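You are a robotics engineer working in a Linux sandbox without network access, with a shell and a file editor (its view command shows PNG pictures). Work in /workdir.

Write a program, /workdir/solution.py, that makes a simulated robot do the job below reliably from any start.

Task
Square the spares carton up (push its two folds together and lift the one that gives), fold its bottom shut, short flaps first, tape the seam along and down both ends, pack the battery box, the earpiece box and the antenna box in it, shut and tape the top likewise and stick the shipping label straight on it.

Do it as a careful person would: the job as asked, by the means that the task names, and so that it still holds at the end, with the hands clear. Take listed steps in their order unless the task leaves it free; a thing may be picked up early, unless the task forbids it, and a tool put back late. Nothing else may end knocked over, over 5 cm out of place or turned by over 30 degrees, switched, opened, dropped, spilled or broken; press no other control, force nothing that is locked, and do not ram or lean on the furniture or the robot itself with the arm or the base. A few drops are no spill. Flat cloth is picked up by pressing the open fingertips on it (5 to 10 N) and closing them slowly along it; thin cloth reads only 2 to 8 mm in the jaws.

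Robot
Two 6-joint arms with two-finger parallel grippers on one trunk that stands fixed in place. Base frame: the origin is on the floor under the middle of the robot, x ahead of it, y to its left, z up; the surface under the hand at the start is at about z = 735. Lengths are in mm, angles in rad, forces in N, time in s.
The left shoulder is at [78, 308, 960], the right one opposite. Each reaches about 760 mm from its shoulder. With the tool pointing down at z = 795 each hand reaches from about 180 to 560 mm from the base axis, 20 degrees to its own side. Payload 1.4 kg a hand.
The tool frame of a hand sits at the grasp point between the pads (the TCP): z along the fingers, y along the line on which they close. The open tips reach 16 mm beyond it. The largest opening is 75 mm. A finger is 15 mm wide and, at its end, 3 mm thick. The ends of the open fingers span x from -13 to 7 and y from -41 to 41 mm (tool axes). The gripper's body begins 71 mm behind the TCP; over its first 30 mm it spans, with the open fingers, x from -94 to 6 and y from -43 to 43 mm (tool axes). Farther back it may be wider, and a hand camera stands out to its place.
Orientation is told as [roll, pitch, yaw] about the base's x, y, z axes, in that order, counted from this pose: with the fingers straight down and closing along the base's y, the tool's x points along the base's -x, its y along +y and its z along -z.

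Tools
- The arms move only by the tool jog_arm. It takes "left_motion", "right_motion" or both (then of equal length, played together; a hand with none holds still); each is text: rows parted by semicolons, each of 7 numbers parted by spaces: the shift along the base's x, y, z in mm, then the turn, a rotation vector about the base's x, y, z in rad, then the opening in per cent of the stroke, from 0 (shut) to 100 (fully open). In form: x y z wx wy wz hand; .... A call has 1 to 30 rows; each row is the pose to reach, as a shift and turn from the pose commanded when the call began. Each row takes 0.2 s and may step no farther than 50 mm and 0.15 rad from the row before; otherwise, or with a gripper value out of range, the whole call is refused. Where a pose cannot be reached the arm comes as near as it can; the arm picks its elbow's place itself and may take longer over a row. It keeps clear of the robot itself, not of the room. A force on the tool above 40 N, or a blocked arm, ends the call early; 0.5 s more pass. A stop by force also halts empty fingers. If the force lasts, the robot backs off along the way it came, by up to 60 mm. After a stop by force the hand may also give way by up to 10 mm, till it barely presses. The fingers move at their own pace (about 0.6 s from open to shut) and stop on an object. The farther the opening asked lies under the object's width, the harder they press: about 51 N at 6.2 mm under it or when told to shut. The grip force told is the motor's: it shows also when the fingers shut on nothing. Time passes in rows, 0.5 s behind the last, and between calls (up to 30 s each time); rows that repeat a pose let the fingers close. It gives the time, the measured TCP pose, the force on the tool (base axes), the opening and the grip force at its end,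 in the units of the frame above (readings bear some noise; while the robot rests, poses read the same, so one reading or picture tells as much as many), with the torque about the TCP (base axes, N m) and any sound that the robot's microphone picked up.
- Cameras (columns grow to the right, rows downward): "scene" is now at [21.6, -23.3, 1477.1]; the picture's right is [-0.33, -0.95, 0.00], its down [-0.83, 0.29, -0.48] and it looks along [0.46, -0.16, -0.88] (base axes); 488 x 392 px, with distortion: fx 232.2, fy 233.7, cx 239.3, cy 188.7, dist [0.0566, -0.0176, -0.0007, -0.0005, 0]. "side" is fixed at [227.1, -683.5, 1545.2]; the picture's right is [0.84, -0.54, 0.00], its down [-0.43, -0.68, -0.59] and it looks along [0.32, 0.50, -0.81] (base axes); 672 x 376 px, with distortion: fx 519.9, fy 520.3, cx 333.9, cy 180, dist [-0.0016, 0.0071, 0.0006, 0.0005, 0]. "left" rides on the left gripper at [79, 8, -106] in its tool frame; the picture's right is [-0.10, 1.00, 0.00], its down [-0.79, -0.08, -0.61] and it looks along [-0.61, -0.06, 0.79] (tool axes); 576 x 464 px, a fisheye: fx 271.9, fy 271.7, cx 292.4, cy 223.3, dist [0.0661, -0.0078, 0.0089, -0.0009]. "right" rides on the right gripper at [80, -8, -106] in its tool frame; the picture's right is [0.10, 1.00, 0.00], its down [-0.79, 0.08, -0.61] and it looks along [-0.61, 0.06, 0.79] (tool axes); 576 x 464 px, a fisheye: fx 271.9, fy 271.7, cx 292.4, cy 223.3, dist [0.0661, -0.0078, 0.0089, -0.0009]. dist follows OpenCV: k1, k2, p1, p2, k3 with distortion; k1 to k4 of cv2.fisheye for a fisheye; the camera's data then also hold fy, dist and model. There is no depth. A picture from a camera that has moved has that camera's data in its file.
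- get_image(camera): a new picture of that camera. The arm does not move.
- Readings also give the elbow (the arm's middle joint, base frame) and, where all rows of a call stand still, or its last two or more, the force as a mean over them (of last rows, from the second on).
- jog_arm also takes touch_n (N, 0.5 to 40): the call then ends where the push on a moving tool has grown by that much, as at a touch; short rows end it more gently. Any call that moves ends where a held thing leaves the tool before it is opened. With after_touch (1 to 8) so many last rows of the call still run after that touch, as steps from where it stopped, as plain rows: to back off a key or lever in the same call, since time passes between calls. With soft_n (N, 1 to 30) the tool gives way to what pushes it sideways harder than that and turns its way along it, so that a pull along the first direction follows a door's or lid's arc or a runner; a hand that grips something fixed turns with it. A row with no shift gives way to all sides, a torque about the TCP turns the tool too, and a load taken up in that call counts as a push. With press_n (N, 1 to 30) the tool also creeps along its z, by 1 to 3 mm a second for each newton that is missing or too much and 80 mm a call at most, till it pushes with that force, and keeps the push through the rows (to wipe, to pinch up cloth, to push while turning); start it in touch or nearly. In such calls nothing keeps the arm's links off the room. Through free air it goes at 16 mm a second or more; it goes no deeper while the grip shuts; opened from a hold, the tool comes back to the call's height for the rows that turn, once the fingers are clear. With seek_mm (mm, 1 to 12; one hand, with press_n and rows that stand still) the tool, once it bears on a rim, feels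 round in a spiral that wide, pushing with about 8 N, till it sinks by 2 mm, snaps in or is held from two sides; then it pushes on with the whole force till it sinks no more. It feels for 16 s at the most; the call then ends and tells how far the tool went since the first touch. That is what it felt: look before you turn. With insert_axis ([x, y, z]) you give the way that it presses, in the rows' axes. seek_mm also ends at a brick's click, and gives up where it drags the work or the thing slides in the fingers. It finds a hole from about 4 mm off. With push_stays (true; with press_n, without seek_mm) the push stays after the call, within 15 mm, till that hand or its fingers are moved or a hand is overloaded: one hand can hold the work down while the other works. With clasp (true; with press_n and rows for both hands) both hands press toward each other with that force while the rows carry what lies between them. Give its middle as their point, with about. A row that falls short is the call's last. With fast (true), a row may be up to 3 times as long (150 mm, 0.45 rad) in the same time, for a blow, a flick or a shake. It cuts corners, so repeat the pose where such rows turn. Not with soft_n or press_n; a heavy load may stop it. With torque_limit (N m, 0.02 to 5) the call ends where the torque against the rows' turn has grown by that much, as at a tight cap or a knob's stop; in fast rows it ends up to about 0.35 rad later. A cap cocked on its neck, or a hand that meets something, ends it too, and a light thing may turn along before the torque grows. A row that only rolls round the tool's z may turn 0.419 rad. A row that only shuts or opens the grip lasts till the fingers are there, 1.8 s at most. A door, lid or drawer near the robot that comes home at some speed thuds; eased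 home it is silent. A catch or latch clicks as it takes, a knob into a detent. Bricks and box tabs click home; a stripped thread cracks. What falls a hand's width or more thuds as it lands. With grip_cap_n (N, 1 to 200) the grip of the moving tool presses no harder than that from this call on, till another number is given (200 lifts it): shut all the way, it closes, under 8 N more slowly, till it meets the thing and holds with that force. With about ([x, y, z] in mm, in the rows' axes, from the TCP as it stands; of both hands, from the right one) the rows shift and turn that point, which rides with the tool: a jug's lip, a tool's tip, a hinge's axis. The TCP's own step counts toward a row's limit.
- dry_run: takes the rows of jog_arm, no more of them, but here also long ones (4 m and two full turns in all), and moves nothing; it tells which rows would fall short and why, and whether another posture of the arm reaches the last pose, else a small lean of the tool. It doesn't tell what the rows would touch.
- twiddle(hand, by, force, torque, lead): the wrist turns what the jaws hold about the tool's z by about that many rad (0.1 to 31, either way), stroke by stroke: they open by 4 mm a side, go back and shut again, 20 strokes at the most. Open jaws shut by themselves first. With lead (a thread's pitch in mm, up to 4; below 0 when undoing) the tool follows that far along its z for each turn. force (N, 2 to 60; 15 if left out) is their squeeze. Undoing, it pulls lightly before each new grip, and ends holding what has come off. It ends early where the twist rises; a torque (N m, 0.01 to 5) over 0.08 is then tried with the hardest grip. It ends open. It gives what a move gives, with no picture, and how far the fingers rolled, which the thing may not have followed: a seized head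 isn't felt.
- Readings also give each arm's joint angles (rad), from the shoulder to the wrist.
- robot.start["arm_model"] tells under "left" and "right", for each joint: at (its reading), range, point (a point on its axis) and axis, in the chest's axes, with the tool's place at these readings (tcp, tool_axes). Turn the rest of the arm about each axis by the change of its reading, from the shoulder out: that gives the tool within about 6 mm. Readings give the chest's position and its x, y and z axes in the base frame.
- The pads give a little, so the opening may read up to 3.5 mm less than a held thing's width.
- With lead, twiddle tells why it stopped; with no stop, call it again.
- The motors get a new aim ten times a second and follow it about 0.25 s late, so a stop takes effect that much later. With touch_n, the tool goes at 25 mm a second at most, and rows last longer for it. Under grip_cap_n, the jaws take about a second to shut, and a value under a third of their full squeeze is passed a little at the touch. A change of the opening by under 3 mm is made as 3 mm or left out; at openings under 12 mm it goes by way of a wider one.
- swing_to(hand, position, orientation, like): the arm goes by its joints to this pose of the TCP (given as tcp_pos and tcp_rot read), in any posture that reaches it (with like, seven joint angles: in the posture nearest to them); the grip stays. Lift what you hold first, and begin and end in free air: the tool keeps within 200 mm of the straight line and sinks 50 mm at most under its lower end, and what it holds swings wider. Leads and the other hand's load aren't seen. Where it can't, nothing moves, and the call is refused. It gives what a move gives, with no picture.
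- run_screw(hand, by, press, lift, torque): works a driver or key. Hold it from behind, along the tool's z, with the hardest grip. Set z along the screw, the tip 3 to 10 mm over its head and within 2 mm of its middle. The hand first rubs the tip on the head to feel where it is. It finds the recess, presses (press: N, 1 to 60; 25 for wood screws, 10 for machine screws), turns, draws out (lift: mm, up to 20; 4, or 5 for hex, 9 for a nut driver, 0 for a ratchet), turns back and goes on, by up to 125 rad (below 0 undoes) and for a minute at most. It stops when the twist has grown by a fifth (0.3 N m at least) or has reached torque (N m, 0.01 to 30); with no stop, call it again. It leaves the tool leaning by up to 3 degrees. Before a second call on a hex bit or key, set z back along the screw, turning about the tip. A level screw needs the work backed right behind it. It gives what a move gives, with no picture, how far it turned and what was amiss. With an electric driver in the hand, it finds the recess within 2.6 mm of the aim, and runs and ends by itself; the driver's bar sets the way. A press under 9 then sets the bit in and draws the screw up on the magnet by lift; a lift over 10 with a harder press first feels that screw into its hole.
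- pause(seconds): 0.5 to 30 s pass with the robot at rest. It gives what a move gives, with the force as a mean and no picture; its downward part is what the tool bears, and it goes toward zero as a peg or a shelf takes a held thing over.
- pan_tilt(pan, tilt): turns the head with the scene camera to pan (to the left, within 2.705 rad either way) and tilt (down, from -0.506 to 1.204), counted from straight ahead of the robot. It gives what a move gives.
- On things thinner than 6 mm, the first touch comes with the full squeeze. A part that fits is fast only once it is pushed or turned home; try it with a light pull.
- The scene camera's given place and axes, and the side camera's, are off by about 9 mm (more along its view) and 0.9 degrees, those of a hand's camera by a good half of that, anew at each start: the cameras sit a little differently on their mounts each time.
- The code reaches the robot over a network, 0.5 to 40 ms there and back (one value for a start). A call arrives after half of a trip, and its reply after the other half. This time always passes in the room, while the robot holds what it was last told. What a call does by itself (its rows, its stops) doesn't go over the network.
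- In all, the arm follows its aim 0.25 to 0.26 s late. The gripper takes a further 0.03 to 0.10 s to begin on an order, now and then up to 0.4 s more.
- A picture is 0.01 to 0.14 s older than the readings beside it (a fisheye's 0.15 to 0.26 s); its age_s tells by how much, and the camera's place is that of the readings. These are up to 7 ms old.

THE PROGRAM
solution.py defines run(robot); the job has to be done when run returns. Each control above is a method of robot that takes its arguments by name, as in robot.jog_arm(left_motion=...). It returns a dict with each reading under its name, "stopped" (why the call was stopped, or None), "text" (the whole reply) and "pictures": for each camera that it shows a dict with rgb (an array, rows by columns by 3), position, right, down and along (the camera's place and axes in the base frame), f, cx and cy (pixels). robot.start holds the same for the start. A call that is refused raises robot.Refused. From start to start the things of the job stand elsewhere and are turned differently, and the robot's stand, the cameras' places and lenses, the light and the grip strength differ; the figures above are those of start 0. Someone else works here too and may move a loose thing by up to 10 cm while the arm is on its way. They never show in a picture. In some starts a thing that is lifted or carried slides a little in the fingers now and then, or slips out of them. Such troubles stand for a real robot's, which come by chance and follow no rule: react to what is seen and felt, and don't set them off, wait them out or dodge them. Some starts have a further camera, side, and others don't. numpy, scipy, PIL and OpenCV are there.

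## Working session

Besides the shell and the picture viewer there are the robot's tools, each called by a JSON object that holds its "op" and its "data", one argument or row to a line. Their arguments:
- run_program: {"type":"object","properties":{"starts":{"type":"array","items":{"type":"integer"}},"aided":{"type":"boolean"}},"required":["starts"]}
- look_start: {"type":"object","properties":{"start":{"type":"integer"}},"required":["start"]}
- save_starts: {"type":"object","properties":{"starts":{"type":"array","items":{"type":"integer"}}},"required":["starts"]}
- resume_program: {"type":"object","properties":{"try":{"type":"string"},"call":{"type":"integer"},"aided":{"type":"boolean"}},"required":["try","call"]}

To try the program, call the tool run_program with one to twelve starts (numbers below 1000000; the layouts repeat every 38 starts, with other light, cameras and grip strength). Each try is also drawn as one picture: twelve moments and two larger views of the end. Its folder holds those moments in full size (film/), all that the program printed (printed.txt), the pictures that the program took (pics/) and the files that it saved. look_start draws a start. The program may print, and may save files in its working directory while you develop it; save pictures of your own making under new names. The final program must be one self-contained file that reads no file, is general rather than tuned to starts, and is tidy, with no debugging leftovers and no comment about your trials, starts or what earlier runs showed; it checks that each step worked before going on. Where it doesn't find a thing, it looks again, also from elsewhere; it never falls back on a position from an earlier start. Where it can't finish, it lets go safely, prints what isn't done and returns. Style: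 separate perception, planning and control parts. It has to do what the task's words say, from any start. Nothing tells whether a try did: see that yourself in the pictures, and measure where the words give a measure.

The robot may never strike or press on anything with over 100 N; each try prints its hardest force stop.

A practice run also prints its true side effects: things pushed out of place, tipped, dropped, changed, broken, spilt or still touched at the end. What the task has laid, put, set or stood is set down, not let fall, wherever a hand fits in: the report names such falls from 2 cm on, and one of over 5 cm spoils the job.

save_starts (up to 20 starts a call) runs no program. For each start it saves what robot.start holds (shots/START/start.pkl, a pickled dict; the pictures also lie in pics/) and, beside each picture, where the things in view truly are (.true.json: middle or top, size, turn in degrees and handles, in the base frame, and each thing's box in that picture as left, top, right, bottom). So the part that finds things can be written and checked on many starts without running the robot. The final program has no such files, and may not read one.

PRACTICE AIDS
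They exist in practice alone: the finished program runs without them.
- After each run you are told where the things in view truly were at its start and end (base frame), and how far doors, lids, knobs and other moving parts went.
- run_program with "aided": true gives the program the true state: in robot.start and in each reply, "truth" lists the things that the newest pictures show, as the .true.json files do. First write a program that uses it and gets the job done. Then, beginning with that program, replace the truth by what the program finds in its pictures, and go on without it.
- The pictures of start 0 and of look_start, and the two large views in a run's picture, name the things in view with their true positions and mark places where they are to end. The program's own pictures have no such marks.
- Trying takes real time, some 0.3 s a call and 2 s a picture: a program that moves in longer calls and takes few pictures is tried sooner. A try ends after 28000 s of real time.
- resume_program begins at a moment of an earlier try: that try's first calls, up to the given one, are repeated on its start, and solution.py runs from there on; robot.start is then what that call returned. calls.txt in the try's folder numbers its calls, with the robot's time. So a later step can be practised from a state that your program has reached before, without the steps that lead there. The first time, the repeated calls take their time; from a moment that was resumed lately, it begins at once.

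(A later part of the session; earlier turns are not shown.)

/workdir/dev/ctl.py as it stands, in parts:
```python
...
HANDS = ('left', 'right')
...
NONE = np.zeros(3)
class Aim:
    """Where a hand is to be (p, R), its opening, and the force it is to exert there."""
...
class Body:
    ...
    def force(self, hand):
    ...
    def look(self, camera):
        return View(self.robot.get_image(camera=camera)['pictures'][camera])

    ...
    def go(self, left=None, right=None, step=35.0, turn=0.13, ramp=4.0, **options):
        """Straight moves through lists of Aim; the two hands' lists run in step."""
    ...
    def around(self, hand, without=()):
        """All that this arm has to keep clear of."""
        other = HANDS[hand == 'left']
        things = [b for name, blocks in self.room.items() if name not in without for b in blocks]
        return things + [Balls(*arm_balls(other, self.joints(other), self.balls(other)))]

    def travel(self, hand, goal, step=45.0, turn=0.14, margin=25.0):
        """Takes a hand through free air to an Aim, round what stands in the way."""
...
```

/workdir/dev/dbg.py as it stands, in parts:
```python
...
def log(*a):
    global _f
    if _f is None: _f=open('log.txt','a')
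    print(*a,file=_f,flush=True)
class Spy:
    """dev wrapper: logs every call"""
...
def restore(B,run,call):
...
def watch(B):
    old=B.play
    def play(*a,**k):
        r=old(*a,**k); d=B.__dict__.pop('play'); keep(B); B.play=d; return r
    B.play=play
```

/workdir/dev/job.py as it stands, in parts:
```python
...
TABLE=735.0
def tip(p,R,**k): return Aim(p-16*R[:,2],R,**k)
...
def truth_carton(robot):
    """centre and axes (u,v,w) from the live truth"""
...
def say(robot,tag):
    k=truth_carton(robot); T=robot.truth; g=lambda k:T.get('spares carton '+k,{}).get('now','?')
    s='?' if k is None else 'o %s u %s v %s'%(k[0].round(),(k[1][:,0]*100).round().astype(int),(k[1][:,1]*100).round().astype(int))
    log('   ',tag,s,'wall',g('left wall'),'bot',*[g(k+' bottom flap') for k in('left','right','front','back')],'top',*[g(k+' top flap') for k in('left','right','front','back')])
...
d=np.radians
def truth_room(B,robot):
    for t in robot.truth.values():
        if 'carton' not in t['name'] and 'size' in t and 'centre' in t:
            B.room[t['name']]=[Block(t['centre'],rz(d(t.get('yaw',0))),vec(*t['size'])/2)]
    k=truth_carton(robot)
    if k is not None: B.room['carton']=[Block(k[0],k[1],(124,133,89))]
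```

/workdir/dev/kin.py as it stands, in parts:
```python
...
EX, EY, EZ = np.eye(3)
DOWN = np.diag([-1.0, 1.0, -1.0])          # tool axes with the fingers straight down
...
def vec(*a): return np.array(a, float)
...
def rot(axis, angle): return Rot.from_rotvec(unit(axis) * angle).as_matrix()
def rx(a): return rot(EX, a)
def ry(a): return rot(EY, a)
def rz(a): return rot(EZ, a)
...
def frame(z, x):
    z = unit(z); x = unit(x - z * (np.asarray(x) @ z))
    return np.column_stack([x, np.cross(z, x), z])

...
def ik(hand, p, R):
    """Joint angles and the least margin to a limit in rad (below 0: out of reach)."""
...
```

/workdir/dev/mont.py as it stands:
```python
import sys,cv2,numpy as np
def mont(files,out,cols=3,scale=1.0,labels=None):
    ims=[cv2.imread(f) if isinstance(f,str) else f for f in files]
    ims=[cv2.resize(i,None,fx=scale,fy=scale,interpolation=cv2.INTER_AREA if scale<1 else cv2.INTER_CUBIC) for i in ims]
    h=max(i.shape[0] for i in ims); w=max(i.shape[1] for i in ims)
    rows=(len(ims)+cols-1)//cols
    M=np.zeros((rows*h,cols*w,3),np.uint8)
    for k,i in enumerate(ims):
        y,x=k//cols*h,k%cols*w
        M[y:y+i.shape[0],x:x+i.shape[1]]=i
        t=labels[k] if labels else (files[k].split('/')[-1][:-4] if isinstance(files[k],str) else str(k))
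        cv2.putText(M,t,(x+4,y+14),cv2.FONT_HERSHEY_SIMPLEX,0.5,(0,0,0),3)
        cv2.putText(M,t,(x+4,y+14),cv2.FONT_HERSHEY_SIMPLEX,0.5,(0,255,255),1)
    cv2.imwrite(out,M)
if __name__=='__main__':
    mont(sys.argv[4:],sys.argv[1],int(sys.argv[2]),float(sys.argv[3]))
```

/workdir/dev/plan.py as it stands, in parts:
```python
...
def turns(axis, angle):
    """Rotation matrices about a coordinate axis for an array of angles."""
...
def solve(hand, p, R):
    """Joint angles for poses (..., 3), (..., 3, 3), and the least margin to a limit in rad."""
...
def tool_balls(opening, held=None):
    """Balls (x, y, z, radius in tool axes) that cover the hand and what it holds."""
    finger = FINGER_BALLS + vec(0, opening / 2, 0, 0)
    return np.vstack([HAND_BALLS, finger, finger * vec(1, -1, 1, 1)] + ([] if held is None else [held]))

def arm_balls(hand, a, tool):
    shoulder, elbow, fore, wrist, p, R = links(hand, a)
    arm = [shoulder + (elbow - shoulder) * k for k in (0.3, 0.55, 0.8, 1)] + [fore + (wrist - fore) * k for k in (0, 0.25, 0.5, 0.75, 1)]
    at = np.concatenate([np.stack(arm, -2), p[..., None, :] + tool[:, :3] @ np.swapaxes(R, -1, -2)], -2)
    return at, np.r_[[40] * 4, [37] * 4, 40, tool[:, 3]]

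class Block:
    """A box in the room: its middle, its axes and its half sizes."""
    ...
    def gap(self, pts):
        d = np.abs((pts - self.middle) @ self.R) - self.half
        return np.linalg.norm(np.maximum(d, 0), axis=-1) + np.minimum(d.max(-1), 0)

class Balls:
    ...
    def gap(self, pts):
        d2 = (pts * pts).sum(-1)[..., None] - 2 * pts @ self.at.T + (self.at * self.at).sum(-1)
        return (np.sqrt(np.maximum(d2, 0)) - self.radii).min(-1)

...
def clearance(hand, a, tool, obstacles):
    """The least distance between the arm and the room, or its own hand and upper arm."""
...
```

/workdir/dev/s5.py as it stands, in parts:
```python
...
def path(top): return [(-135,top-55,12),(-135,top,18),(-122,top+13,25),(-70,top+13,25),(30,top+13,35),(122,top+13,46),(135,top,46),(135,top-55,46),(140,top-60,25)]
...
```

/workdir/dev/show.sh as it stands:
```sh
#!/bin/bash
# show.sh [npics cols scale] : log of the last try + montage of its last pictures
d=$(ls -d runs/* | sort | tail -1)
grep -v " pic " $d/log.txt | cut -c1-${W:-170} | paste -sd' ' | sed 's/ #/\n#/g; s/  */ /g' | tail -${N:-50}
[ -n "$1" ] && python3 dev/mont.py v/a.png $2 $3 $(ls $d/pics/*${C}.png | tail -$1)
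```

```bash
cd /workdir; W=190 C=scene dev/show.sh 9 3 0.8
```

```text
restore err 0.40000000000009095 start o [449. -87. 824.] u [ -1 -100 0] v [100 -1 0] wall 90.9 bot 1.3 -0.0 0.3 0.0 top 1.3 -0.0 0.5 -1.2 [446.3 163.5 943.1]
#45 t66 R [282 -67 916] F[0 4 0] w52.0 
#46 t67 R [334 -86 910] F[-2 4 -2] w52.0 in o [450. -87. 824.] u [ -1 -100 0] v [100 -1 0] wall 90.5 bot 1.3 -0.0 0.3 0.1 top 1.3 -0.0 0.5 -1.2
#49 t70 R [341 -84 938] F[1 2 0] w2.8 pinched o [448. -86. 834.] u [ -2 -100 5] v [100 -2 -9] wall 87.6 bot 1.3 -0.0 0.3 -11.1 top 1.3 -0.0 0.5 -1.2
#52 t71 R [365 -88 977] F[-1 -3 0] w2.8 10 o [450. -88. 856.] u [ -2 -100 5] v [ 96 -3 -27] wall 85.9 bot 1.3 -0.0 0.3 -10.7 top 1.3 -0.0 0.5 -1.2 [-1.7 -1. -1. ]
#54 t73 R [ 393 -98 1010] F[2 4 1] w2.8 20 o [452. -94. 876.] u [ 7 -100 4] v [ 89 4 -45] wall 85.6 bot 1.3 -0.0 0.3 -9.8 top 1.3 -0.0 0.5 -1.2 [-2.1 -0.7 -0.9]
#56 t75 R [ 443 -108 1042] F[-5 -4 -4] w2.8 40 o [ 446. -108. 899.] u [ 26 -96 5] v [ 62 13 -77] wall 85.5 bot 1.3 -0.0 0.3 -4.3 top 1.3 -0.0 0.5 -1.2 [-0.8 -0.7 -0.1]
#58 t76 R [ 483 -103 1043] F[-3 -4 -2] w2.8 60 o [ 473. -105. 899.] u [ 42 -91 3] v [ 53 21 -82] wall 84.6 bot 1.3 -0.0 0.3 -4.1 top 1.3 -0.0 0.5 -1.2 [-0.4 -1. -1. ]
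#60 t78 R [ 508 -92 1034] F[2 2 4] w2.8 75 o [494. -96. 892.] u [ 55 -83 1] v [ 43 27 -86] wall 85.0 bot 1.3 -0.0 0.3 2.3 top 1.2 -0.0 0.5 -1.2 [ 0.2 -1.6 -3.4]
#62 t79 R [ 532 -70 1027] F[0 1 8] w2.8 90 o [517. -79. 890.] u [ 68 -73 0] v [ 34 31 -89] wall 85.8 bot 1.3 -0.0 0.3 7.9 top 1.0 -0.0 0.5 -1.2 [ 1.3 -2.7 -8. ]
#64 t80 R [ 527 -59 1034] F[ 2 1 10] w3.0 90 o [521. -67. 894.] u [ 79 -61 3] v [ 33 39 -86] wall 85.4 bot 1.3 -0.0 0.3 6.7 top 0.9 -0.0 0.5 -1.2 [ 0.5 -2.7 -7.6]
#66 t82 R [ 523 -64 1025] F[0 0 6] w22.8 
#67 t83 R [ 480 -90 1033] F[ 0 -1 -1] w23.0 end o [496. -90. 891.] u [ 77 -63 0] v [ 43 53 -73] wall 91.6 bot 1.3 -0.0 0.3 1.2 top 0.9 -0.0 0.5 -1.1
```

View /workdir/v/a.png

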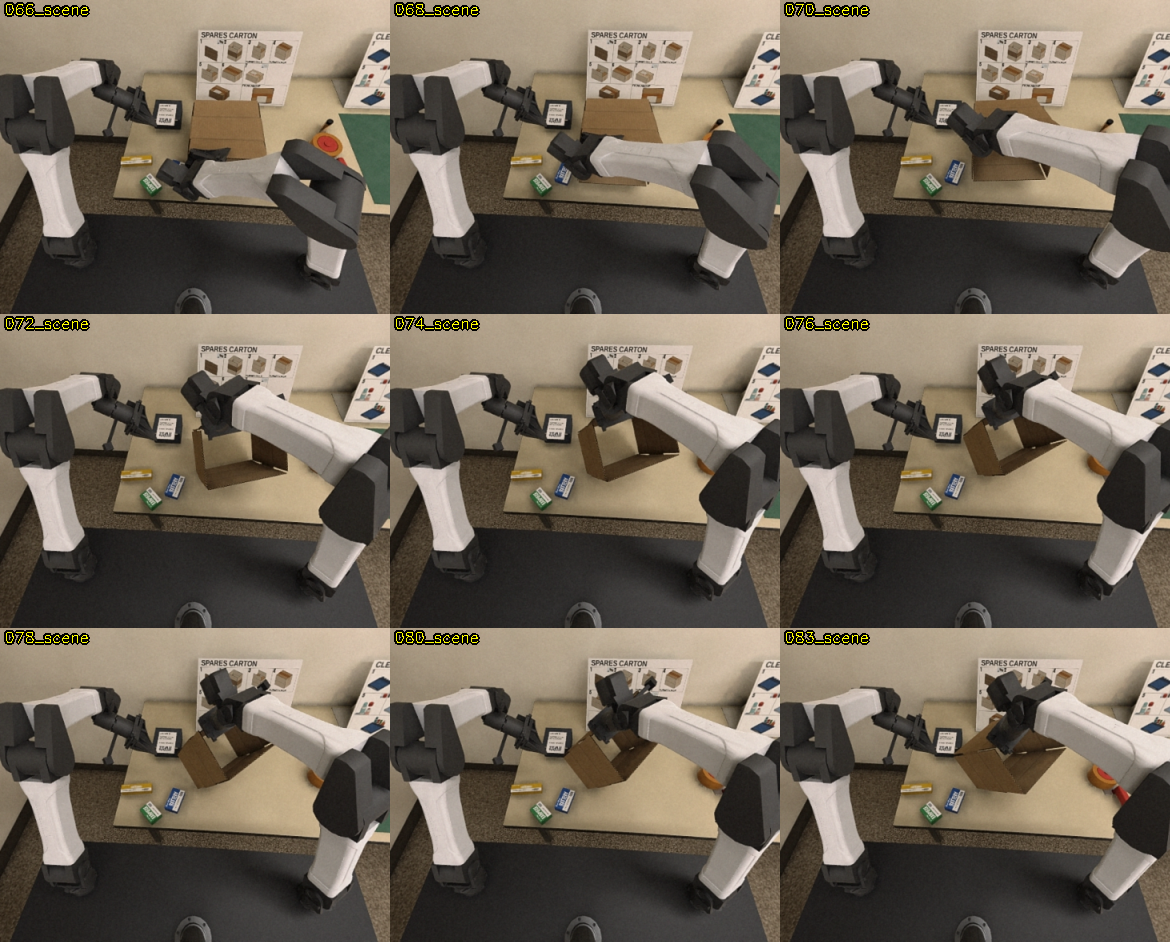

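```bash
cd /workdir; cat > solution.py <<'E'
import sys
sys.path.insert(0,'/workdir/dev')
from job import *
def pose(f,yaw,a,x,y,s=0,t=-20,roll=-1,dz=0,ft=None):
    """x,y: the pivot edge's middle"""
    z=np.cos(d(t))*EY-np.sin(d(t))*EX
    R=frame(z,roll*np.cross(EZ,z)); F=rx(d(f))
    p=vec(s,-48-133,87+89)+F@vec(0,-66,0)
    C=rz(d(yaw))@rx(-d(a))
    return vec(x,y,735+dz)+C@p,C@rx(d(f if ft is None else ft))@R
def run(robot):
    robot=Spy(robot); B=Body(robot); restore(B,'027',49); watch(B)
    p0=vec(582,-87,0); p1=vec(470,-130,0)-rz(d(-35))@EY*89
    for a,f,yaw,k,dz,push in((10,-12,-90,.1,0,.5),(25,-8,-80,.35,2,.5),(40,-6,-65,.6,5,.7),(55,-6,-48,.85,8,1),(65,-7,-35,1,8,1),(65,-5,-35,1,0,0),(72,3,-35,1,0,-.5),(80,14,-35,1,0,-1),(90,25,-35,1,0,-1.5)):
        q=p0+(p1-p0)*k
        P=pose(f,yaw,a,q[0],q[1],dz=dz)
        B.go(right=Aim(*P,push=push*EZ),step=12,turn=0.05)
        B.look('scene'); say(robot,a); log(B.force('right'),'m%.2f'%ik('right',*P)[1])
    B.go(right=[Aim(grip=g,push=NONE) for g in(8,14,20,26,32,40)])
    p,R=B.aim['right'].p,B.aim['right'].R
    B.go(right=Aim(p+60*EZ-10*R[:,2]),step=15)
    B.look('scene'); B.look('side'); say(robot,'end')
E
python3 dev/fake.py 027 49 | tail -3
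```

```text
fake ok
```

{"op": "resume_program", "data": {
  "try": "027_start14",
  "call": 49,
  "aided": true
}}

```text
start 14: the program ran to its end; ended at 87 s after 22 calls; force stops 0; side effects: none; picture: runs/028_start14/film.png
truly, at the start (base frame, mm): spares carton middle [450.0, -95.0, 737.0], turned -90.0 degrees; battery box middle [361.0, 78.0, 749.0], turned -26.0 degrees; spares carton inside top [405.0, -95.0, 823.0], turned -90.0 degrees; earpiece box middle [301.0, 179.0, 751.0], turned 46.0 degrees; antenna box middle [401.0, 253.0, 748.0], turned -83.0 degrees; shipping label middle [600.0, 150.0, 810.0], turned -90.0 degrees; spares carton front bottom flap middle [356.0, -95.0, 737.0], turned to 0.0 degrees (shut 90.0, open 0.0); spares carton left bottom flap middle [360.0, -60.0, 744.0], turned to 0.0 degrees (shut 90.0, open 0.0); spares carton back bottom flap middle [356.0, -265.0, 747.0], turned to 0.0 degrees (shut 90.0, open 0.0); spares carton left wall middle [450.0, -60.0, 744.0], turned to 2.0 degrees (shut 90.0, open 0.0); spares carton right bottom flap middle [360.0, -300.0, 740.0], turned to -0.0 degrees (shut 90.0, open 0.0); spares carton back wall middle [450.0, -265.0, 747.0], turned to 178.0 degrees (shut 90.0, open 0.0); spares carton right wall middle [450.0, -300.0, 740.0], turned to 2.0 degrees (shut 90.0, open 0.0); label feeder middle [626.0, 150.0, 772.0], turned -90.0 degrees; spares carton left top flap middle [540.0, -60.0, 744.0], turned to 0.0 degrees (shut 90.0, open 0.0); spares carton front top flap middle [544.0, -95.0, 737.0], turned to 0.0 degrees (shut 90.0, open 0.0)
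truly, at the end (base frame, mm): spares carton middle [394.0, -203.0, 871.0], turned -33.0 degrees; battery box middle [359.0, 93.0, 749.0], turned -15.0 degrees; spares carton inside top [441.0, -130.0, 916.0], turned -33.0 degrees; earpiece box middle [301.0, 179.0, 751.0], turned 46.0 degrees; antenna box middle [401.0, 253.0, 748.0], turned -83.0 degrees; shipping label middle [600.0, 150.0, 810.0], turned -90.0 degrees; spares carton back bottom flap middle [508.0, -78.0, 965.0], turned to 5.4 degrees (shut 90.0, open 0.0); spares carton right bottom flap middle [555.0, -205.0, 961.0], turned to -0.4 degrees (shut 90.0, open 0.0); spares carton back wall middle [510.0, -74.0, 871.0], turned to 99.4 degrees (shut 90.0, open 0.0); spares carton left bottom flap middle [351.0, -73.0, 961.0], turned to 1.3 degrees (shut 90.0, open 0.0); spares carton front bottom flap middle [394.0, -203.0, 965.0], turned to 0.3 degrees (shut 90.0, open 0.0); spares carton right wall middle [555.0, -205.0, 871.0], turned to 80.6 degrees (shut 90.0, open 0.0); spares carton left wall middle [350.0, -72.0, 871.0], turned to 80.6 degrees (shut 90.0, open 0.0); label feeder middle [626.0, 150.0, 772.0], turned -90.0 degrees; spares carton back top flap middle [510.0, -75.0, 778.0], turned to 1.0 degrees (shut 90.0, open 0.0); spares carton right top flap middle [554.0, -205.0, 782.0], turned to -0.0 degrees (shut 90.0, open 0.0)
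truly, parts that move: spares carton front bottom flap turns from 90 (shut) to 0 (open) degrees: 0 at the start, 0 to 0.3 on the way, 0.3 at the end; spares carton left bottom flap turns from 90 (shut) to 0 (open) degrees: 0 at the start, 0 to 1.3 on the way, 1.3 at the end; spares carton back bottom flap turns from 90 (shut) to 0 (open) degrees: 0 at the start, -11.1 to 18.6 on the way, 5.4 at the end; spares carton left wall turns from 90 (shut) to 0 (open) degrees: 2 at the start, 2 to 90.9 on the way, 80.6 at the end; spares carton right bottom flap turns from 90 (shut) to 0 (open) degrees: -0 at the start, -0.4 to -0 on the way, -0.4 at the end; spares carton back wall turns from 90 (shut) to 0 (open) degrees: 178 at the start, 89.1 to 178 on the way, 99.4 at the end; spares carton right wall turns from 90 (shut) to 0 (open) degrees: 2 at the start, 2 to 90.9 on the way, 80.6 at the end; spares carton left top flap turns from 90 (shut) to 0 (open) degrees: 0 at the start, 0 to 1.3 on the way, 1.3 at the end
```

```bash
cd /workdir; W=190 dev/show.sh 2 2 1 | sed 's/bot [^ ]* [^ ]* [^ ]*//; s/top [^[]*//'
```

```text
restore err 0.20000000000000284
#50 t71 R [357 -96 966] F[1 0 0] w2.8 10 o [450. -93. 852.] u [ -2 -100 6] v [ 98 -3 -22] wall 83.2  -7.2 [-0.1 -0.8 -0.2] m0.35
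#52 t73 R [ 384 -149 1011] F[2 3 0] w2.8 25 o [ 443. -134. 878.] u [ 16 -98 6] v [ 88 12 -46] wall 81.8  -5.0 [-1.9 -0.7 -0.2] m0.66
#54 t75 R [ 422 -184 1041] F[3 4 1] w2.8 40 o [ 439. -170. 894.] u [ 42 -91 5] v [ 68 28 -68] wall 81.8  -4.5 [-1. -0.2 0.6] m0.63
#56 t78 R [ 449 -179 1050] F[-2 -1 -4] w2.8 55 o [ 426. -189. 905.] u [ 68 -73 3] v [ 37 31 -87] wall 81.8  -3.2 [-0.1 -0.1 1.1] m0.27
#58 t79 R [ 456 -152 1044] F[-2 -1 -3] w2.8 65 o [ 420. -190. 907.] u [ 83 -56 2] v [ 19 25 -95] wall 81.8  -3.2 [-0.4 -0.2 1.2] m0.07
#60 t80 R [ 451 -152 1029] F[-3 -2 -4] w2.8 65 o [ 416. -188. 892.] u [ 83 -55 0] v [ 18 26 -95] wall 82.0  -2.7 [-0.5 -0.2 1.3] m0.07
#62 t81 R [ 464 -133 1017] F[-4 -4 -2] w2.8 72 o [ 424. -175. 887.] u [ 83 -56 0] v [ 12 18 -98] wall 81.8  3.1 [ 0.6 -0. 0.2] m0.10
#64 t82 R [ 478 -112 998] F[-2 -2 1] w2.8 80 o [ 435. -160. 879.] u [ 83 -56 0] v [ 5 8 -100] wall 81.7  12.1 [ 1.8 0.4 -1. ] m0.13
#66 t84 R [496 -87 982] F[-2 0 6] w2.8 90 o [ 450. -137. 871.] u [ 83 -56 0] v [ 0 0 -100] wall 81.7  18.6 [ 5.4 0.9 -5. ] m0.16
#68 t86 R [508 -76 991] F[1 0 3] w30.4 
#69 t87 R [ 499 -83 1038] F[-2 -1 -3] w30.4 end o [ 452. -138. 871.] u [ 84 -54 0] v [ 0 0 -100] wall 80.6  5.4 
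```

View /workdir/v/a.png

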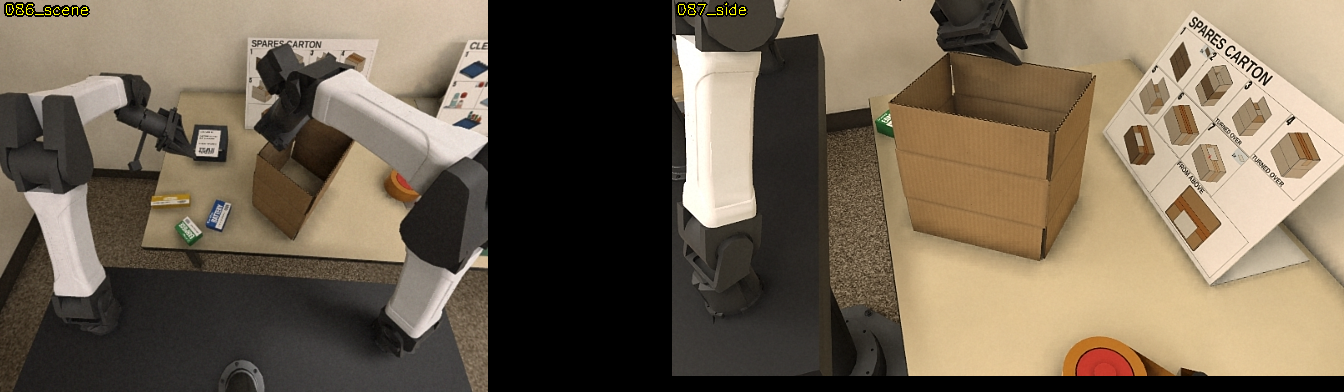

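```bash
cd /workdir
cat >> dev/plan.py <<'E'

def attitudes(tilts=range(0, 81, 10), headings=range(0, 360, 15), rolls=range(0, 360, 30)):
    """Tool axes (n, 3, 3): tilted from straight down toward a heading, then rolled; all in degrees."""
    grid = np.radians([(t, h, r) for t in tilts for h in (headings if t else [0]) for r in rolls])
    return turns(2, grid[:, 1]) @ turns(1, -grid[:, 0]) @ DOWN @ turns(2, grid[:, 2])

def ease(hand, p, R, tool, obstacles):
    """How well each of n ways (p: n, m, 3; R: n, m, 3, 3) suits an arm: 1 is roomy, below 0 impossible."""
    a, margin = solve(hand, p, R)
    score = np.minimum(margin.min(-1) / 0.4, 1.5)
    if a.shape[1] > 1:
        score[np.abs(np.diff(a, axis=1)).max((1, 2)) > 1.6] = -1
    good = score > 0
    if good.any():
        room = np.minimum(clearance(hand, a[good], tool, obstacles).min(-1) / 30, 1.5)
        score[good] = np.minimum(score[good], room) + 0.1 * np.maximum(score[good], room) * (room > 0)
    return score

def best_attitude(hand, tips, tool, obstacles, choices=None):
    """The fixed tool axes with which the fingertips best pass through these points."""
    R = (attitudes() if choices is None else choices)[:, None]
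    p = np.asarray(tips)[None] - 16 * R[..., 2]
    score = ease(hand, p, np.broadcast_to(R, p.shape + (3,)), tool, obstacles)
    return R[score.argmax(), 0], score.max()
E
cat >> dev/job.py <<'E'
def tell(R):
    z=R[:,2]; t=np.degrees(np.arccos(-z[2])); h=np.degrees(np.arctan2(z[1],z[0]))
    Q=(rz(d(h))@ry(-d(t))@DOWN).T@R
    return '(t%.0f h%.0f r%.0f)'%(t,h,np.degrees(np.arctan2(Q[1,0],Q[0,0])))
class Stand:
    """a standing carton: middle of its rim, yaw"""
    def __init__(s,x,y,rim,yaw):
        s.o=vec(x,y,rim); s.R=rz(yaw); s.a,s.b=s.R[:,0],s.R[:,1]
        s.sides={'s-':(-s.a,121.75,87),'s+':(s.a,121.75,87),'l-':(-s.b,86.75,122),'l+':(s.b,86.75,122)}
    def at(s,side,inward,up,along=0):
        n,h,_=s.sides[side]; return s.o+n*(h-inward)+up*EZ+along*np.cross(EZ,n)
    def wall(s,side):
        n,h,w=s.sides[side]; H=(s.o[2]-TABLE)/2
        return Block(s.o+n*h-H*EZ,np.column_stack([n,np.cross(EZ,n),EZ]),(2,w,H))
    def flap(s,side,angle=0):
        n,h,w=s.sides[side]; t=np.cross(EZ,n); Q=rot(t,-d(angle))@np.column_stack([n,t,EZ])
        return Block(s.o+n*h+Q[:,2]*43,Q,(2,w,43))
    def walls(s): return [s.wall(k) for k in s.sides]
E
cat > dev/s9.py <<'E'
from job import *
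for yaw in(-35,-60,-90):
 for rim in(920,838):
  S=Stand(460,-135,rim,d(yaw)); table=Block((700, 0, 700), np.eye(3), (500, 1200, 35))
  out=[]
  for hand,side,others in(('left','s-',('l-','l+')),('right','s+',('l-','l+')),('left','l+',()),('right','l-',())):
    way=[(-35,115),(-25,50),(0,50),(35,50),(52,28),(55,6)]+([(48,-25),(40,-38)] if side[0]=='s' else [])
    n=S.sides[side][0]
    half=Block(S.o-n*490,np.column_stack([n,np.cross(EZ,n),EZ]),(480,500,500))
    ob=[table]+[S.flap(k) for k in others]
    T=np.array([S.at(side,*w) for w in way])
    R,sc=best_attitude(hand,T,tool_balls(0),ob)
    R2,sc2=best_attitude(hand,T[:5],tool_balls(0)[[0,1,2,3,4,5]],ob+[half]) 
    out.append('%s %s %.2f%s %.2f%s'%(hand[0],side,sc,tell(R),sc2,tell(R2)))
  print(yaw,rim,*out,sep=' | ')
E
cd dev; time python3 s9.py
```

```text
-35 | 920 | l s- 1.43(t40 h-30 r0) 1.65(t40 h-30 r0) | r s+ 1.02(t60 h-30 r-0) -0.00(t30 h-15 r90) | l l+ 1.65(t50 h-30 r90) 1.65(t70 h-75 r-0) | r l- 1.65(t40 h0 r0) 1.65(t40 h15 r60)
-35 | 838 | l s- 1.48(t30 h-30 r0) 1.64(t40 h-45 r0) | r s+ 1.35(t50 h-30 r0) -0.00(t30 h-15 r90) | l l+ 1.65(t40 h-30 r90) 1.65(t70 h-75 r-0) | r l- 1.65(t20 h0 r0) 1.65(t30 h15 r60)
-60 | 920 | l s- 1.65(t70 h-60 r0) 1.65(t40 h-60 r0) | r s+ 0.83(t60 h-60 r180) -0.00(t60 h45 r150) | l l+ 1.65(t60 h-30 r90) -0.02(t40 h-45 r-120) | r l- 1.65(t40 h0 r0) 1.65(t40 h0 r60)
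-60 | 838 | l s- 1.58(t40 h-60 r0) 1.65(t40 h-60 r0) | r s+ 1.36(t50 h-60 r0) -0.00(t60 h45 r150) | l l+ 1.65(t60 h-60 r30) -0.01(t40 h0 r150) | r l- 1.65(t20 h0 r30) 1.65(t30 h0 r60)
-90 | 920 | l s- 1.48(t60 h-90 r-0) 1.55(t70 h-75 r-30) | r s+ 0.78(t50 h60 r30) 0.95(t50 h60 r120) | l l+ 1.65(t80 h-60 r30) -0.01(t60 h-15 r120) | r l- 1.65(t40 h0 r30) 1.65(t40 h15 r-90)
-90 | 838 | l s- 1.58(t50 h-90 r-0) 1.65(t50 h-90 r-0) | r s+ 1.01(t30 h60 r-0) 1.26(t30 h60 r-0) | l l+ 1.65(t70 h-60 r60) -0.00(t70 h-75 r-60) | r l- 1.65(t20 h15 r30) 1.65(t30 h0 r-90)
real	0m2.061s
user	0m2.041s
sys	0m0.111s
```

```bash
cd /workdir; cat >> dev/job.py <<'E'
def truth_stand(robot):
    c,R=truth_carton(robot); yaw=np.arctan2(R[1,0],R[0,0])
    if np.cos(yaw+0.6)<0: yaw+=np.pi
    return Stand(c[0],c[1],c[2]+49,yaw)
def att(t,h,r): return rz(d(h))@ry(-d(t))@DOWN@rz(d(r))
E
cat > solution.py <<'E'
import sys
sys.path.insert(0,'/workdir/dev')
from job import *
def fold(robot,B,hand,side,way,others,R=None):
    B.look('scene'); S=truth_stand(robot)
    B.room['carton']=[Block(S.o-50*EZ,S.R,(124,89,135))]
    T=np.array([S.at(side,*w) for w in way])
    if R is None: R,sc=best_attitude(hand,T,tool_balls(0),B.around(hand,['carton'])+[S.flap(k) for k in others]); log(tell(R),sc)
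    B.travel(hand,tip(T[0],R,grip=0))
    for w,t in zip(way[1:],T[1:]):
        B.go(**{hand:tip(t,R)},step=12); B.look('scene'); say(robot,w); log(B.force(hand))
    B.go(**{hand:tip(S.at(side,50,120),R)},step=20); B.look('scene'); say(robot,'free')
def run(robot):
    robot=Spy(robot); B=Body(robot); restore(B,'028',69); watch(B)
    B.look('scene'); truth_room(B,robot)
    B.room['carton']=[Block(truth_stand(robot).o-50*EZ,truth_stand(robot).R,(124,89,135))]
    way=[(-70,115),(-40,60),(0,50),(35,50),(55,6),(48,-25),(40,-38)]
    B.go(right=Aim(grip=0))
    fold(robot,B,'right','s+',way,('l-','l+'))
    B.travel('right',Aim(vec(330,-380,1000),att(20,0,0)))
    way[0]=(-35,115)
    fold(robot,B,'left','s-',way,('l-','l+'))
    B.look('side')
E
python3 dev/fake.py 028 69 | tail -3
```

```text
fake ok
```

{"op": "resume_program", "data": {
  "try": "028_start14",
  "call": 69,
  "aided": true
}}

```text
start 14: the program ran to its end; ended at 124 s after 36 calls; force stops 0; side effects: none; picture: runs/029_start14/film.png
truly, at the start (base frame, mm): spares carton middle [450.0, -95.0, 737.0], turned -90.0 degrees; battery box middle [361.0, 78.0, 749.0], turned -26.0 degrees; spares carton inside top [405.0, -95.0, 823.0], turned -90.0 degrees; earpiece box middle [301.0, 179.0, 751.0], turned 46.0 degrees; antenna box middle [401.0, 253.0, 748.0], turned -83.0 degrees; shipping label middle [600.0, 150.0, 810.0], turned -90.0 degrees; spares carton front bottom flap middle [356.0, -95.0, 737.0], turned to 0.0 degrees (shut 90.0, open 0.0); spares carton left bottom flap middle [360.0, -60.0, 744.0], turned to 0.0 degrees (shut 90.0, open 0.0); spares carton back bottom flap middle [356.0, -265.0, 747.0], turned to 0.0 degrees (shut 90.0,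 open 0.0); spares carton left wall middle [450.0, -60.0, 744.0], turned to 2.0 degrees (shut 90.0, open 0.0); spares carton right bottom flap middle [360.0, -300.0, 740.0], turned to -0.0 degrees (shut 90.0, open 0.0); spares carton back wall middle [450.0, -265.0, 747.0], turned to 178.0 degrees (shut 90.0, open 0.0); spares carton right wall middle [450.0, -300.0, 740.0], turned to 2.0 degrees (shut 90.0, open 0.0); label feeder middle [626.0, 150.0, 772.0], turned -90.0 degrees; spares carton left top flap middle [540.0, -60.0, 744.0], turned to 0.0 degrees (shut 90.0, open 0.0); spares carton front top flap middle [544.0, -95.0, 737.0], turned to 0.0 degrees (shut 90.0, open 0.0)
truly, at the end (base frame, mm): spares carton middle [396.0, -212.0, 871.0], turned -33.0 degrees; battery box middle [359.0, 93.0, 749.0], turned -15.0 degrees; spares carton inside top [442.0, -139.0, 916.0], turned -33.0 degrees; earpiece box middle [301.0, 179.0, 751.0], turned 46.0 degrees; antenna box middle [401.0, 253.0, 748.0], turned -83.0 degrees; shipping label middle [600.0, 150.0, 810.0], turned -90.0 degrees; spares carton left bottom flap middle [352.0, -83.0, 961.0], turned to 1.4 degrees (shut 90.0, open 0.0); spares carton front bottom flap middle [396.0, -212.0, 965.0], turned to 0.3 degrees (shut 90.0, open 0.0); spares carton left wall middle [352.0, -82.0, 871.0], turned to 80.0 degrees (shut 90.0, open 0.0); spares carton back bottom flap middle [510.0, -87.0, 965.0], turned to 5.4 degrees (shut 90.0, open 0.0); spares carton back wall middle [512.0, -83.0, 871.0], turned to 100.0 degrees (shut 90.0, open 0.0); spares carton left top flap middle [352.0, -83.0, 782.0], turned to 1.3 degrees (shut 90.0, open 0.0); spares carton right bottom flap middle [556.0, -213.0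, 961.0], turned to 1.3 degrees (shut 90.0, open 0.0); spares carton front top flap middle [396.0, -211.0, 778.0], turned to 1.4 degrees (shut 90.0, open 0.0); spares carton right wall middle [557.0, -213.0, 871.0], turned to 80.0 degrees (shut 90.0, open 0.0); red tape gun middle [464.0, -516.0, 764.0], turned 10.0 degrees
truly, parts that move: spares carton front bottom flap turns from 90 (shut) to 0 (open) degrees: 0 at the start, 0 to 0.3 on the way, 0.3 at the end; spares carton left bottom flap turns from 90 (shut) to 0 (open) degrees: 0 at the start, 0 to 2.5 on the way, 1.4 at the end; spares carton back bottom flap turns from 90 (shut) to 0 (open) degrees: 0 at the start, -11.1 to 18.6 on the way, 5.4 at the end; spares carton left wall turns from 90 (shut) to 0 (open) degrees: 2 at the start, 2 to 87.6 on the way, 80 at the end; spares carton right bottom flap turns from 90 (shut) to 0 (open) degrees: -0 at the start, -11.2 to 1.4 on the way, 1.3 at the end; spares carton back wall turns from 90 (shut) to 0 (open) degrees: 178 at the start, 92.4 to 178 on the way, 100 at the end; spares carton right wall turns from 90 (shut) to 0 (open) degrees: 2 at the start, 2 to 87.6 on the way, 80 at the end; spares carton left top flap turns from 90 (shut) to 0 (open) degrees: 0 at the start, 0 to 1.3 on the way, 1.3 at the end
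```

```bash
cd /workdir; W=190 dev/show.sh 2 2 1 | sed 's/top [^[]*//; s/v \[[^]]*\]//'
```

```text
restore err 0.10000000000000853
#71 t88 R [ 499 -83 1040] F[ 0 -1 -1] w0.0 (t60 h-30 r-0) 1.1110293615848852
#73 t94 R [ 602 -235 1045] F[-8 -4 -3] w0.0 
#74 t96 R [ 583 -221 1003] F[4 0 3] w0.0 (-40, 60) o [ 452. -138. 871.] u [ 84 -54 0]  wall 80.6 bot 1.3 0.8 0.3 5.4 [-0.2 0.4 -1.7]
#76 t97 R [ 555 -201 1002] F[ 1 -1 3] w0.0 (0, 50) o [ 426. -120. 871.] u [ 84 -54 0]  wall 80.6 bot 1.3 1.4 0.3 5.4 [-1.5 0.8 -2.8]
#78 t98 R [ 526 -180 1002] F[ 1 -1 3] w0.0 (35, 50) o [ 398. -101. 871.] u [ 84 -54 0]  wall 80.6 bot 1.3 1.4 0.3 5.4 [-1.9 0.7 -2.9]
#80 t100 R [ 527 -176 1003] F[ 4 -1 13] w0.0 (55, 6) o [400. -96. 871.] u [ 85 -53 0]  wall 80.3 bot 1.3 1.4 0.3 5.4 [ -1.1 2.7 -10.1]
#82 t101 R [ 539 -172 1003] F[-2 -3 18] w0.0 (48, -25) o [406. -88. 871.] u [ 84 -54 0]  wall 80.3 bot 1.3 -3.3 0.3 5.4 [ 6. 1.1 -15.5]
#84 t102 R [ 551 -178 1002] F[-2 -3 19] w0.0 (40, -38) o [408. -84. 871.] u [ 84 -54 -1]  wall 80.3 bot 1.3 -11.2 0.3 5.4 [ 5.9 1.7 -16.7]
#86 t104 R [ 500 -173 1046] F[ 0 -2 -2] w0.0 free o [382. -92. 871.] u [ 83 -56 0]  wall 80.9 bot 1.3 1.4 0.3 5.4 
#88 t109 R [ 331 -378 1000] F[-2 1 -2] w0.0 (t30 h-45 r-0) 1.3495897747649446
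#90 t114 L [ 245 1 1049] F[ 2 -3 4] w0.0 
#91 t115 L [242 5 994] F[1 0 1] w0.0 (-40, 60) o [382. -92. 871.] u [ 83 -56 0]  wall 80.9 bot 1.3 1.4 0.3 5.4 [ 0.2 -0.2 -0.2]
#93 t116 L [273 -18 985] F[-2 2 0] w0.0 (0, 50) o [386. -96. 871.] u [ 83 -55 0]  wall 80.9 bot 2.5 1.4 0.3 5.4 [ 0.2 -0.5 -0.9]
#95 t118 L [304 -37 985] F[-3 3 1] w0.0 (35, 50) o [ 418. -116. 871.] u [ 83 -55 0]  wall 80.9 bot 2.5 1.4 0.3 5.4 [ 0. -0.2 -0.5]
#97 t119 L [322 -53 952] F[-3 0 4] w0.0 (55, 6) o [ 438. -134. 871.] u [ 84 -54 0]  wall 80.9 bot 2.5 1.4 0.3 5.4 [ 0.8 -1.1 -3.9]
#99 t120 L [320 -49 912] F[ 2 -3 2] w0.0 (48, -25) o [ 454. -148. 871.] u [ 84 -54 0]  wall 80.0 bot 2.1 1.3 0.3 5.4 [-1. 0.4 -0.1]
#101 t122 L [311 -41 897] F[0 0 0] w0.0 (40, -38) o [ 454. -148. 871.] u [ 84 -54 0]  wall 80.0 bot 1.4 1.3 0.3 5.4 [-0.5 -0.3 -0.3]
#103 t124 L [ 317 -45 1054] F[-3 4 -3] w0.0 free o [ 454. -148. 871.] u [ 84 -54 0]  wall 80.0 bot 1.4 1.3 0.3 5.4 
```

View /workdir/v/a.png

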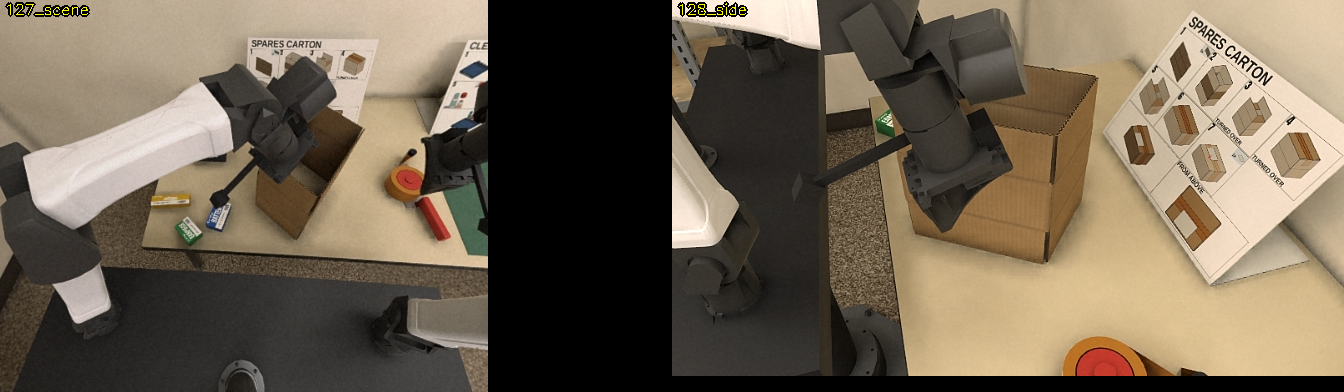

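```bash
cd /workdir; cat >> dev/plan.py <<'E'

def sweep(hand, tips, R, tool):
    """The room that an arm takes while its fingertips pass through these points."""
    at, radii = arm_balls(hand, solve(hand, tips - 16 * R[:, 2], np.broadcast_to(R, tips.shape + (3,)))[0], tool)
    return Balls(at.reshape(-1, 3), np.tile(radii, len(tips)))

def best_pair(first, ways, tools, obstacles, tries=6):
    """Tool axes for both hands; ways: hand -> choices of fingertip paths. Gives hand -> (path, axes), and their ease."""
    second = 'left' if first == 'right' else 'right'
    R = attitudes()
    ranked = {}
    for hand in (first, second):
        tips = np.array(ways[hand])[:, None]
        p = (tips - 16 * R[None, :, None, :, 2]).reshape((-1,) + tips.shape[2:])
        axes = np.broadcast_to(np.tile(R, (len(tips), 1, 1))[:, None], p.shape + (3,))
        score = ease(hand, p, axes, tools[hand], obstacles)
        order = np.argsort(-score)[:400]
        ranked[hand] = p[order], axes[order], score[order]
    best = -9, None
    (p1, R1, s1), (p2, R2, s2) = ranked[first], ranked[second]
    at, radii = arm_balls(second, solve(second, p2, R2)[0], tools[second])
    for i in range(0, 400, 8):
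        if s1[i] > best[0]:
            tips = p1[i] + 16 * R1[i, 0, :, 2]
            room = (sweep(first, tips, R1[i, 0], tools[first]).gap(at) - radii).min((1, 2))
            score = np.minimum(np.minimum(s2, s1[i]), room / 40) + 0.02 * s2
            j = score.argmax()
            if score[j] > best[0]:
                best = score[j], {first: (tips, R1[i, 0]), second: (p2[j] + 16 * R2[j, 0, :, 2], R2[j, 0])}
    return best[1], best[0]
E
cat > dev/s9.py <<'E'
from job import *
for yaw in(-35,-55,-90):
 for rim in(920,838):
  S=Stand(460,-135,rim,d(yaw)); table=Block((700, 0, 700), np.eye(3), (500, 1200, 35))
  for sides,others in((('s-','s+'),('l-','l+')),(('l+','l-'),())):
    way=[(-45,120),(-30,50),(35,50),(55,6)]+([(40,-38)] if others else [])
    ways={h:[np.array([S.at(k,*w,along) for w in way]) for along in(-40,0,40)] for h,k in zip(HANDS,sides)}
    got,sc=best_pair('right',ways,{h:tool_balls(0) for h in HANDS},[table]+[S.flap(k) for k in others])
    print(yaw,rim,sides,'%.2f'%sc,*[tell(got[h][1])+' %.0f'%((got[h][0][0]-S.o)@np.cross(EZ,S.sides[k][0])) for h,k in zip(HANDS,sides)])
E
cd dev; time python3 s9.py
```

```text
-35 920 ('s-', 's+') 0.56 (t70 h-15 r-60) 40 (t60 h-45 r0) 0
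-35 920 ('l+', 'l-') 1.68 (t80 h-15 r-30) 40 (t40 h15 r-0) 40
-35 838 ('s-', 's+') 0.47 (t60 h-30 r-90) 40 (t50 h-60 r0) -40
-35 838 ('l+', 'l-') 1.67 (t70 h-75 r-0) -40 (t30 h45 r90) -40
-55 920 ('s-', 's+') 0.76 (t80 h-75 r90) -40 (t50 h-45 r0) 0
-55 920 ('l+', 'l-') 1.68 (t80 h-30 r-30) 40 (t40 h30 r-30) 40
-55 838 ('s-', 's+') 0.69 (t70 h-60 r60) -40 (t30 h-45 r-0) 0
-55 838 ('l+', 'l-') 1.68 (t70 h-30 r-0) 40 (t30 h45 r90) 40
-90 920 ('s-', 's+') 1.20 (t70 h-75 r-30) 0 (t60 h60 r-0) 40
-90 920 ('l+', 'l-') 1.68 (t80 h-75 r60) 40 (t40 h45 r90) 40
-90 838 ('s-', 's+') 1.26 (t60 h-75 r-30) 0 (t20 h0 r-90) 40
-90 838 ('l+', 'l-') 1.68 (t70 h-45 r-30) 40 (t30 h15 r30) 40
real	0m3.661s
user	0m3.272s
sys	0m0.477s
```

```bash
cd /workdir; cat > solution.py <<'E'
import sys
sys.path.insert(0,'/workdir/dev')
from job import *
def fold(robot,B,sides,others):
    B.look('scene'); S=truth_stand(robot)
    B.room['carton']=[Block(S.o-50*EZ,S.R,(124,89,135))]
    way=[(-60,120),(-35,55),(0,50),(20,50),(35,48),(50,28),(55,6)]+([(50,-20),(40,-38)] if others else [])
    ways={h:[np.array([S.at(k,*w,along) for w in way]) for along in(-30,0,30)] for h,k in zip(HANDS,sides)}
    got,sc=best_pair('right',ways,{h:tool_balls(0) for h in HANDS},B.room['table']+[S.flap(k) for k in others])
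    log(sc,[tell(got[h][1]) for h in HANDS])
    for h in('right','left'): B.travel(h,tip(got[h][0][0],got[h][1],grip=0))
    for i in range(1,len(way)):
        B.go(*[tip(got[h][0][i],got[h][1]) for h in HANDS],step=12); B.look('scene'); say(robot,way[i]); log(B.force('left'),B.force('right'))
    B.look('side')
    B.go(*[[tip(got[h][0][i],got[h][1]) for i in(-2,5,3)]+[tip(got[h][0][3]+70*EZ,got[h][1])] for h in HANDS],step=20); B.look('scene'); say(robot,'free')
def run(robot):
    robot=Spy(robot); B=Body(robot); restore(B,'028',69); watch(B)
    B.look('scene'); truth_room(B,robot)
    fold(robot,B,('s-','s+'),('l-','l+'))
    B.look('side')
E
python3 dev/fake.py 028 69 | tail -3
```

```text
fake ok
```

{"op": "resume_program", "data": {
  "try": "028_start14",
  "call": 69,
  "aided": true
}}

```text
start 14: the program ran to its end; ended at 112 s after 24 calls; force stops 0; side effects: none; picture: runs/030_start14/film.png
truly, at the start (base frame, mm): spares carton middle [450.0, -95.0, 737.0], turned -90.0 degrees; battery box middle [361.0, 78.0, 749.0], turned -26.0 degrees; spares carton inside top [405.0, -95.0, 823.0], turned -90.0 degrees; earpiece box middle [301.0, 179.0, 751.0], turned 46.0 degrees; antenna box middle [401.0, 253.0, 748.0], turned -83.0 degrees; shipping label middle [600.0, 150.0, 810.0], turned -90.0 degrees; spares carton front bottom flap middle [356.0, -95.0, 737.0], turned to 0.0 degrees (shut 90.0, open 0.0); spares carton left bottom flap middle [360.0, -60.0, 744.0], turned to 0.0 degrees (shut 90.0, open 0.0); spares carton back bottom flap middle [356.0, -265.0, 747.0], turned to 0.0 degrees (shut 90.0, open 0.0); spares carton left wall middle [450.0, -60.0, 744.0], turned to 2.0 degrees (shut 90.0,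 open 0.0); spares carton right bottom flap middle [360.0, -300.0, 740.0], turned to -0.0 degrees (shut 90.0, open 0.0); spares carton back wall middle [450.0, -265.0, 747.0], turned to 178.0 degrees (shut 90.0, open 0.0); spares carton right wall middle [450.0, -300.0, 740.0], turned to 2.0 degrees (shut 90.0, open 0.0); label feeder middle [626.0, 150.0, 772.0], turned -90.0 degrees; spares carton left top flap middle [540.0, -60.0, 744.0], turned to 0.0 degrees (shut 90.0, open 0.0); spares carton front top flap middle [544.0, -95.0, 737.0], turned to 0.0 degrees (shut 90.0, open 0.0)
truly, at the end (base frame, mm): spares carton middle [485.0, -238.0, 871.0], turned -5.0 degrees; battery box middle [359.0, 93.0, 749.0], turned -15.0 degrees; spares carton inside top [493.0, -152.0, 916.0], turned -5.0 degrees; earpiece box middle [301.0, 179.0, 751.0], turned 46.0 degrees; antenna box middle [401.0, 253.0, 748.0], turned -83.0 degrees; shipping label middle [600.0, 150.0, 810.0], turned -90.0 degrees; spares carton left bottom flap middle [371.0, -141.0, 961.0], turned to 1.2 degrees (shut 90.0, open 0.0); spares carton right bottom flap middle [578.0, -159.0, 943.0], turned to 54.7 degrees (shut 90.0, open 0.0); spares carton front bottom flap middle [485.0, -239.0, 965.0], turned to -1.4 degrees (shut 90.0, open 0.0); spares carton back bottom flap middle [498.0, -67.0, 965.0], turned to 2.3 degrees (shut 90.0, open 0.0); spares carton left wall middle [370.0, -141.0, 871.0], turned to 90.7 degrees (shut 90.0, open 0.0); spares carton right wall middle [613.0, -162.0, 871.0], turned to 90.7 degrees (shut 90.0, open 0.0); spares carton back wall middle [498.0, -65.0, 871.0], turned to 89.3 degrees (shut 90.0, open 0.0); spares carton left top flap middle [371.0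, -141.0, 782.0], turned to 1.3 degrees (shut 90.0, open 0.0); spares carton right top flap middle [613.0, -162.0, 782.0], turned to -0.0 degrees (shut 90.0, open 0.0); spares carton front top flap middle [485.0, -238.0, 778.0], turned to 0.6 degrees (shut 90.0, open 0.0)
truly, parts that move: spares carton front bottom flap turns from 90 (shut) to 0 (open) degrees: 0 at the start, -1.5 to 0.3 on the way, -1.4 at the end; spares carton left bottom flap turns from 90 (shut) to 0 (open) degrees: 0 at the start, 0 to 11.6 on the way, 1.2 at the end; spares carton back bottom flap turns from 90 (shut) to 0 (open) degrees: 0 at the start, -2.2 to 5.4 on the way, 2.3 at the end; spares carton left wall turns from 90 (shut) to 0 (open) degrees: 2 at the start, 2 to 90.7 on the way, 90.7 at the end; spares carton right bottom flap turns from 90 (shut) to 0 (open) degrees: -0 at the start, -0.4 to 105.4 on the way, 54.7 at the end; spares carton back wall turns from 90 (shut) to 0 (open) degrees: 178 at the start, 89.3 to 178 on the way, 89.3 at the end; spares carton right wall turns from 90 (shut) to 0 (open) degrees: 2 at the start, 2 to 90.7 on the way, 90.7 at the end; spares carton left top flap turns from 90 (shut) to 0 (open) degrees: 0 at the start, 0 to 1.3 on the way, 1.3 at the end
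```

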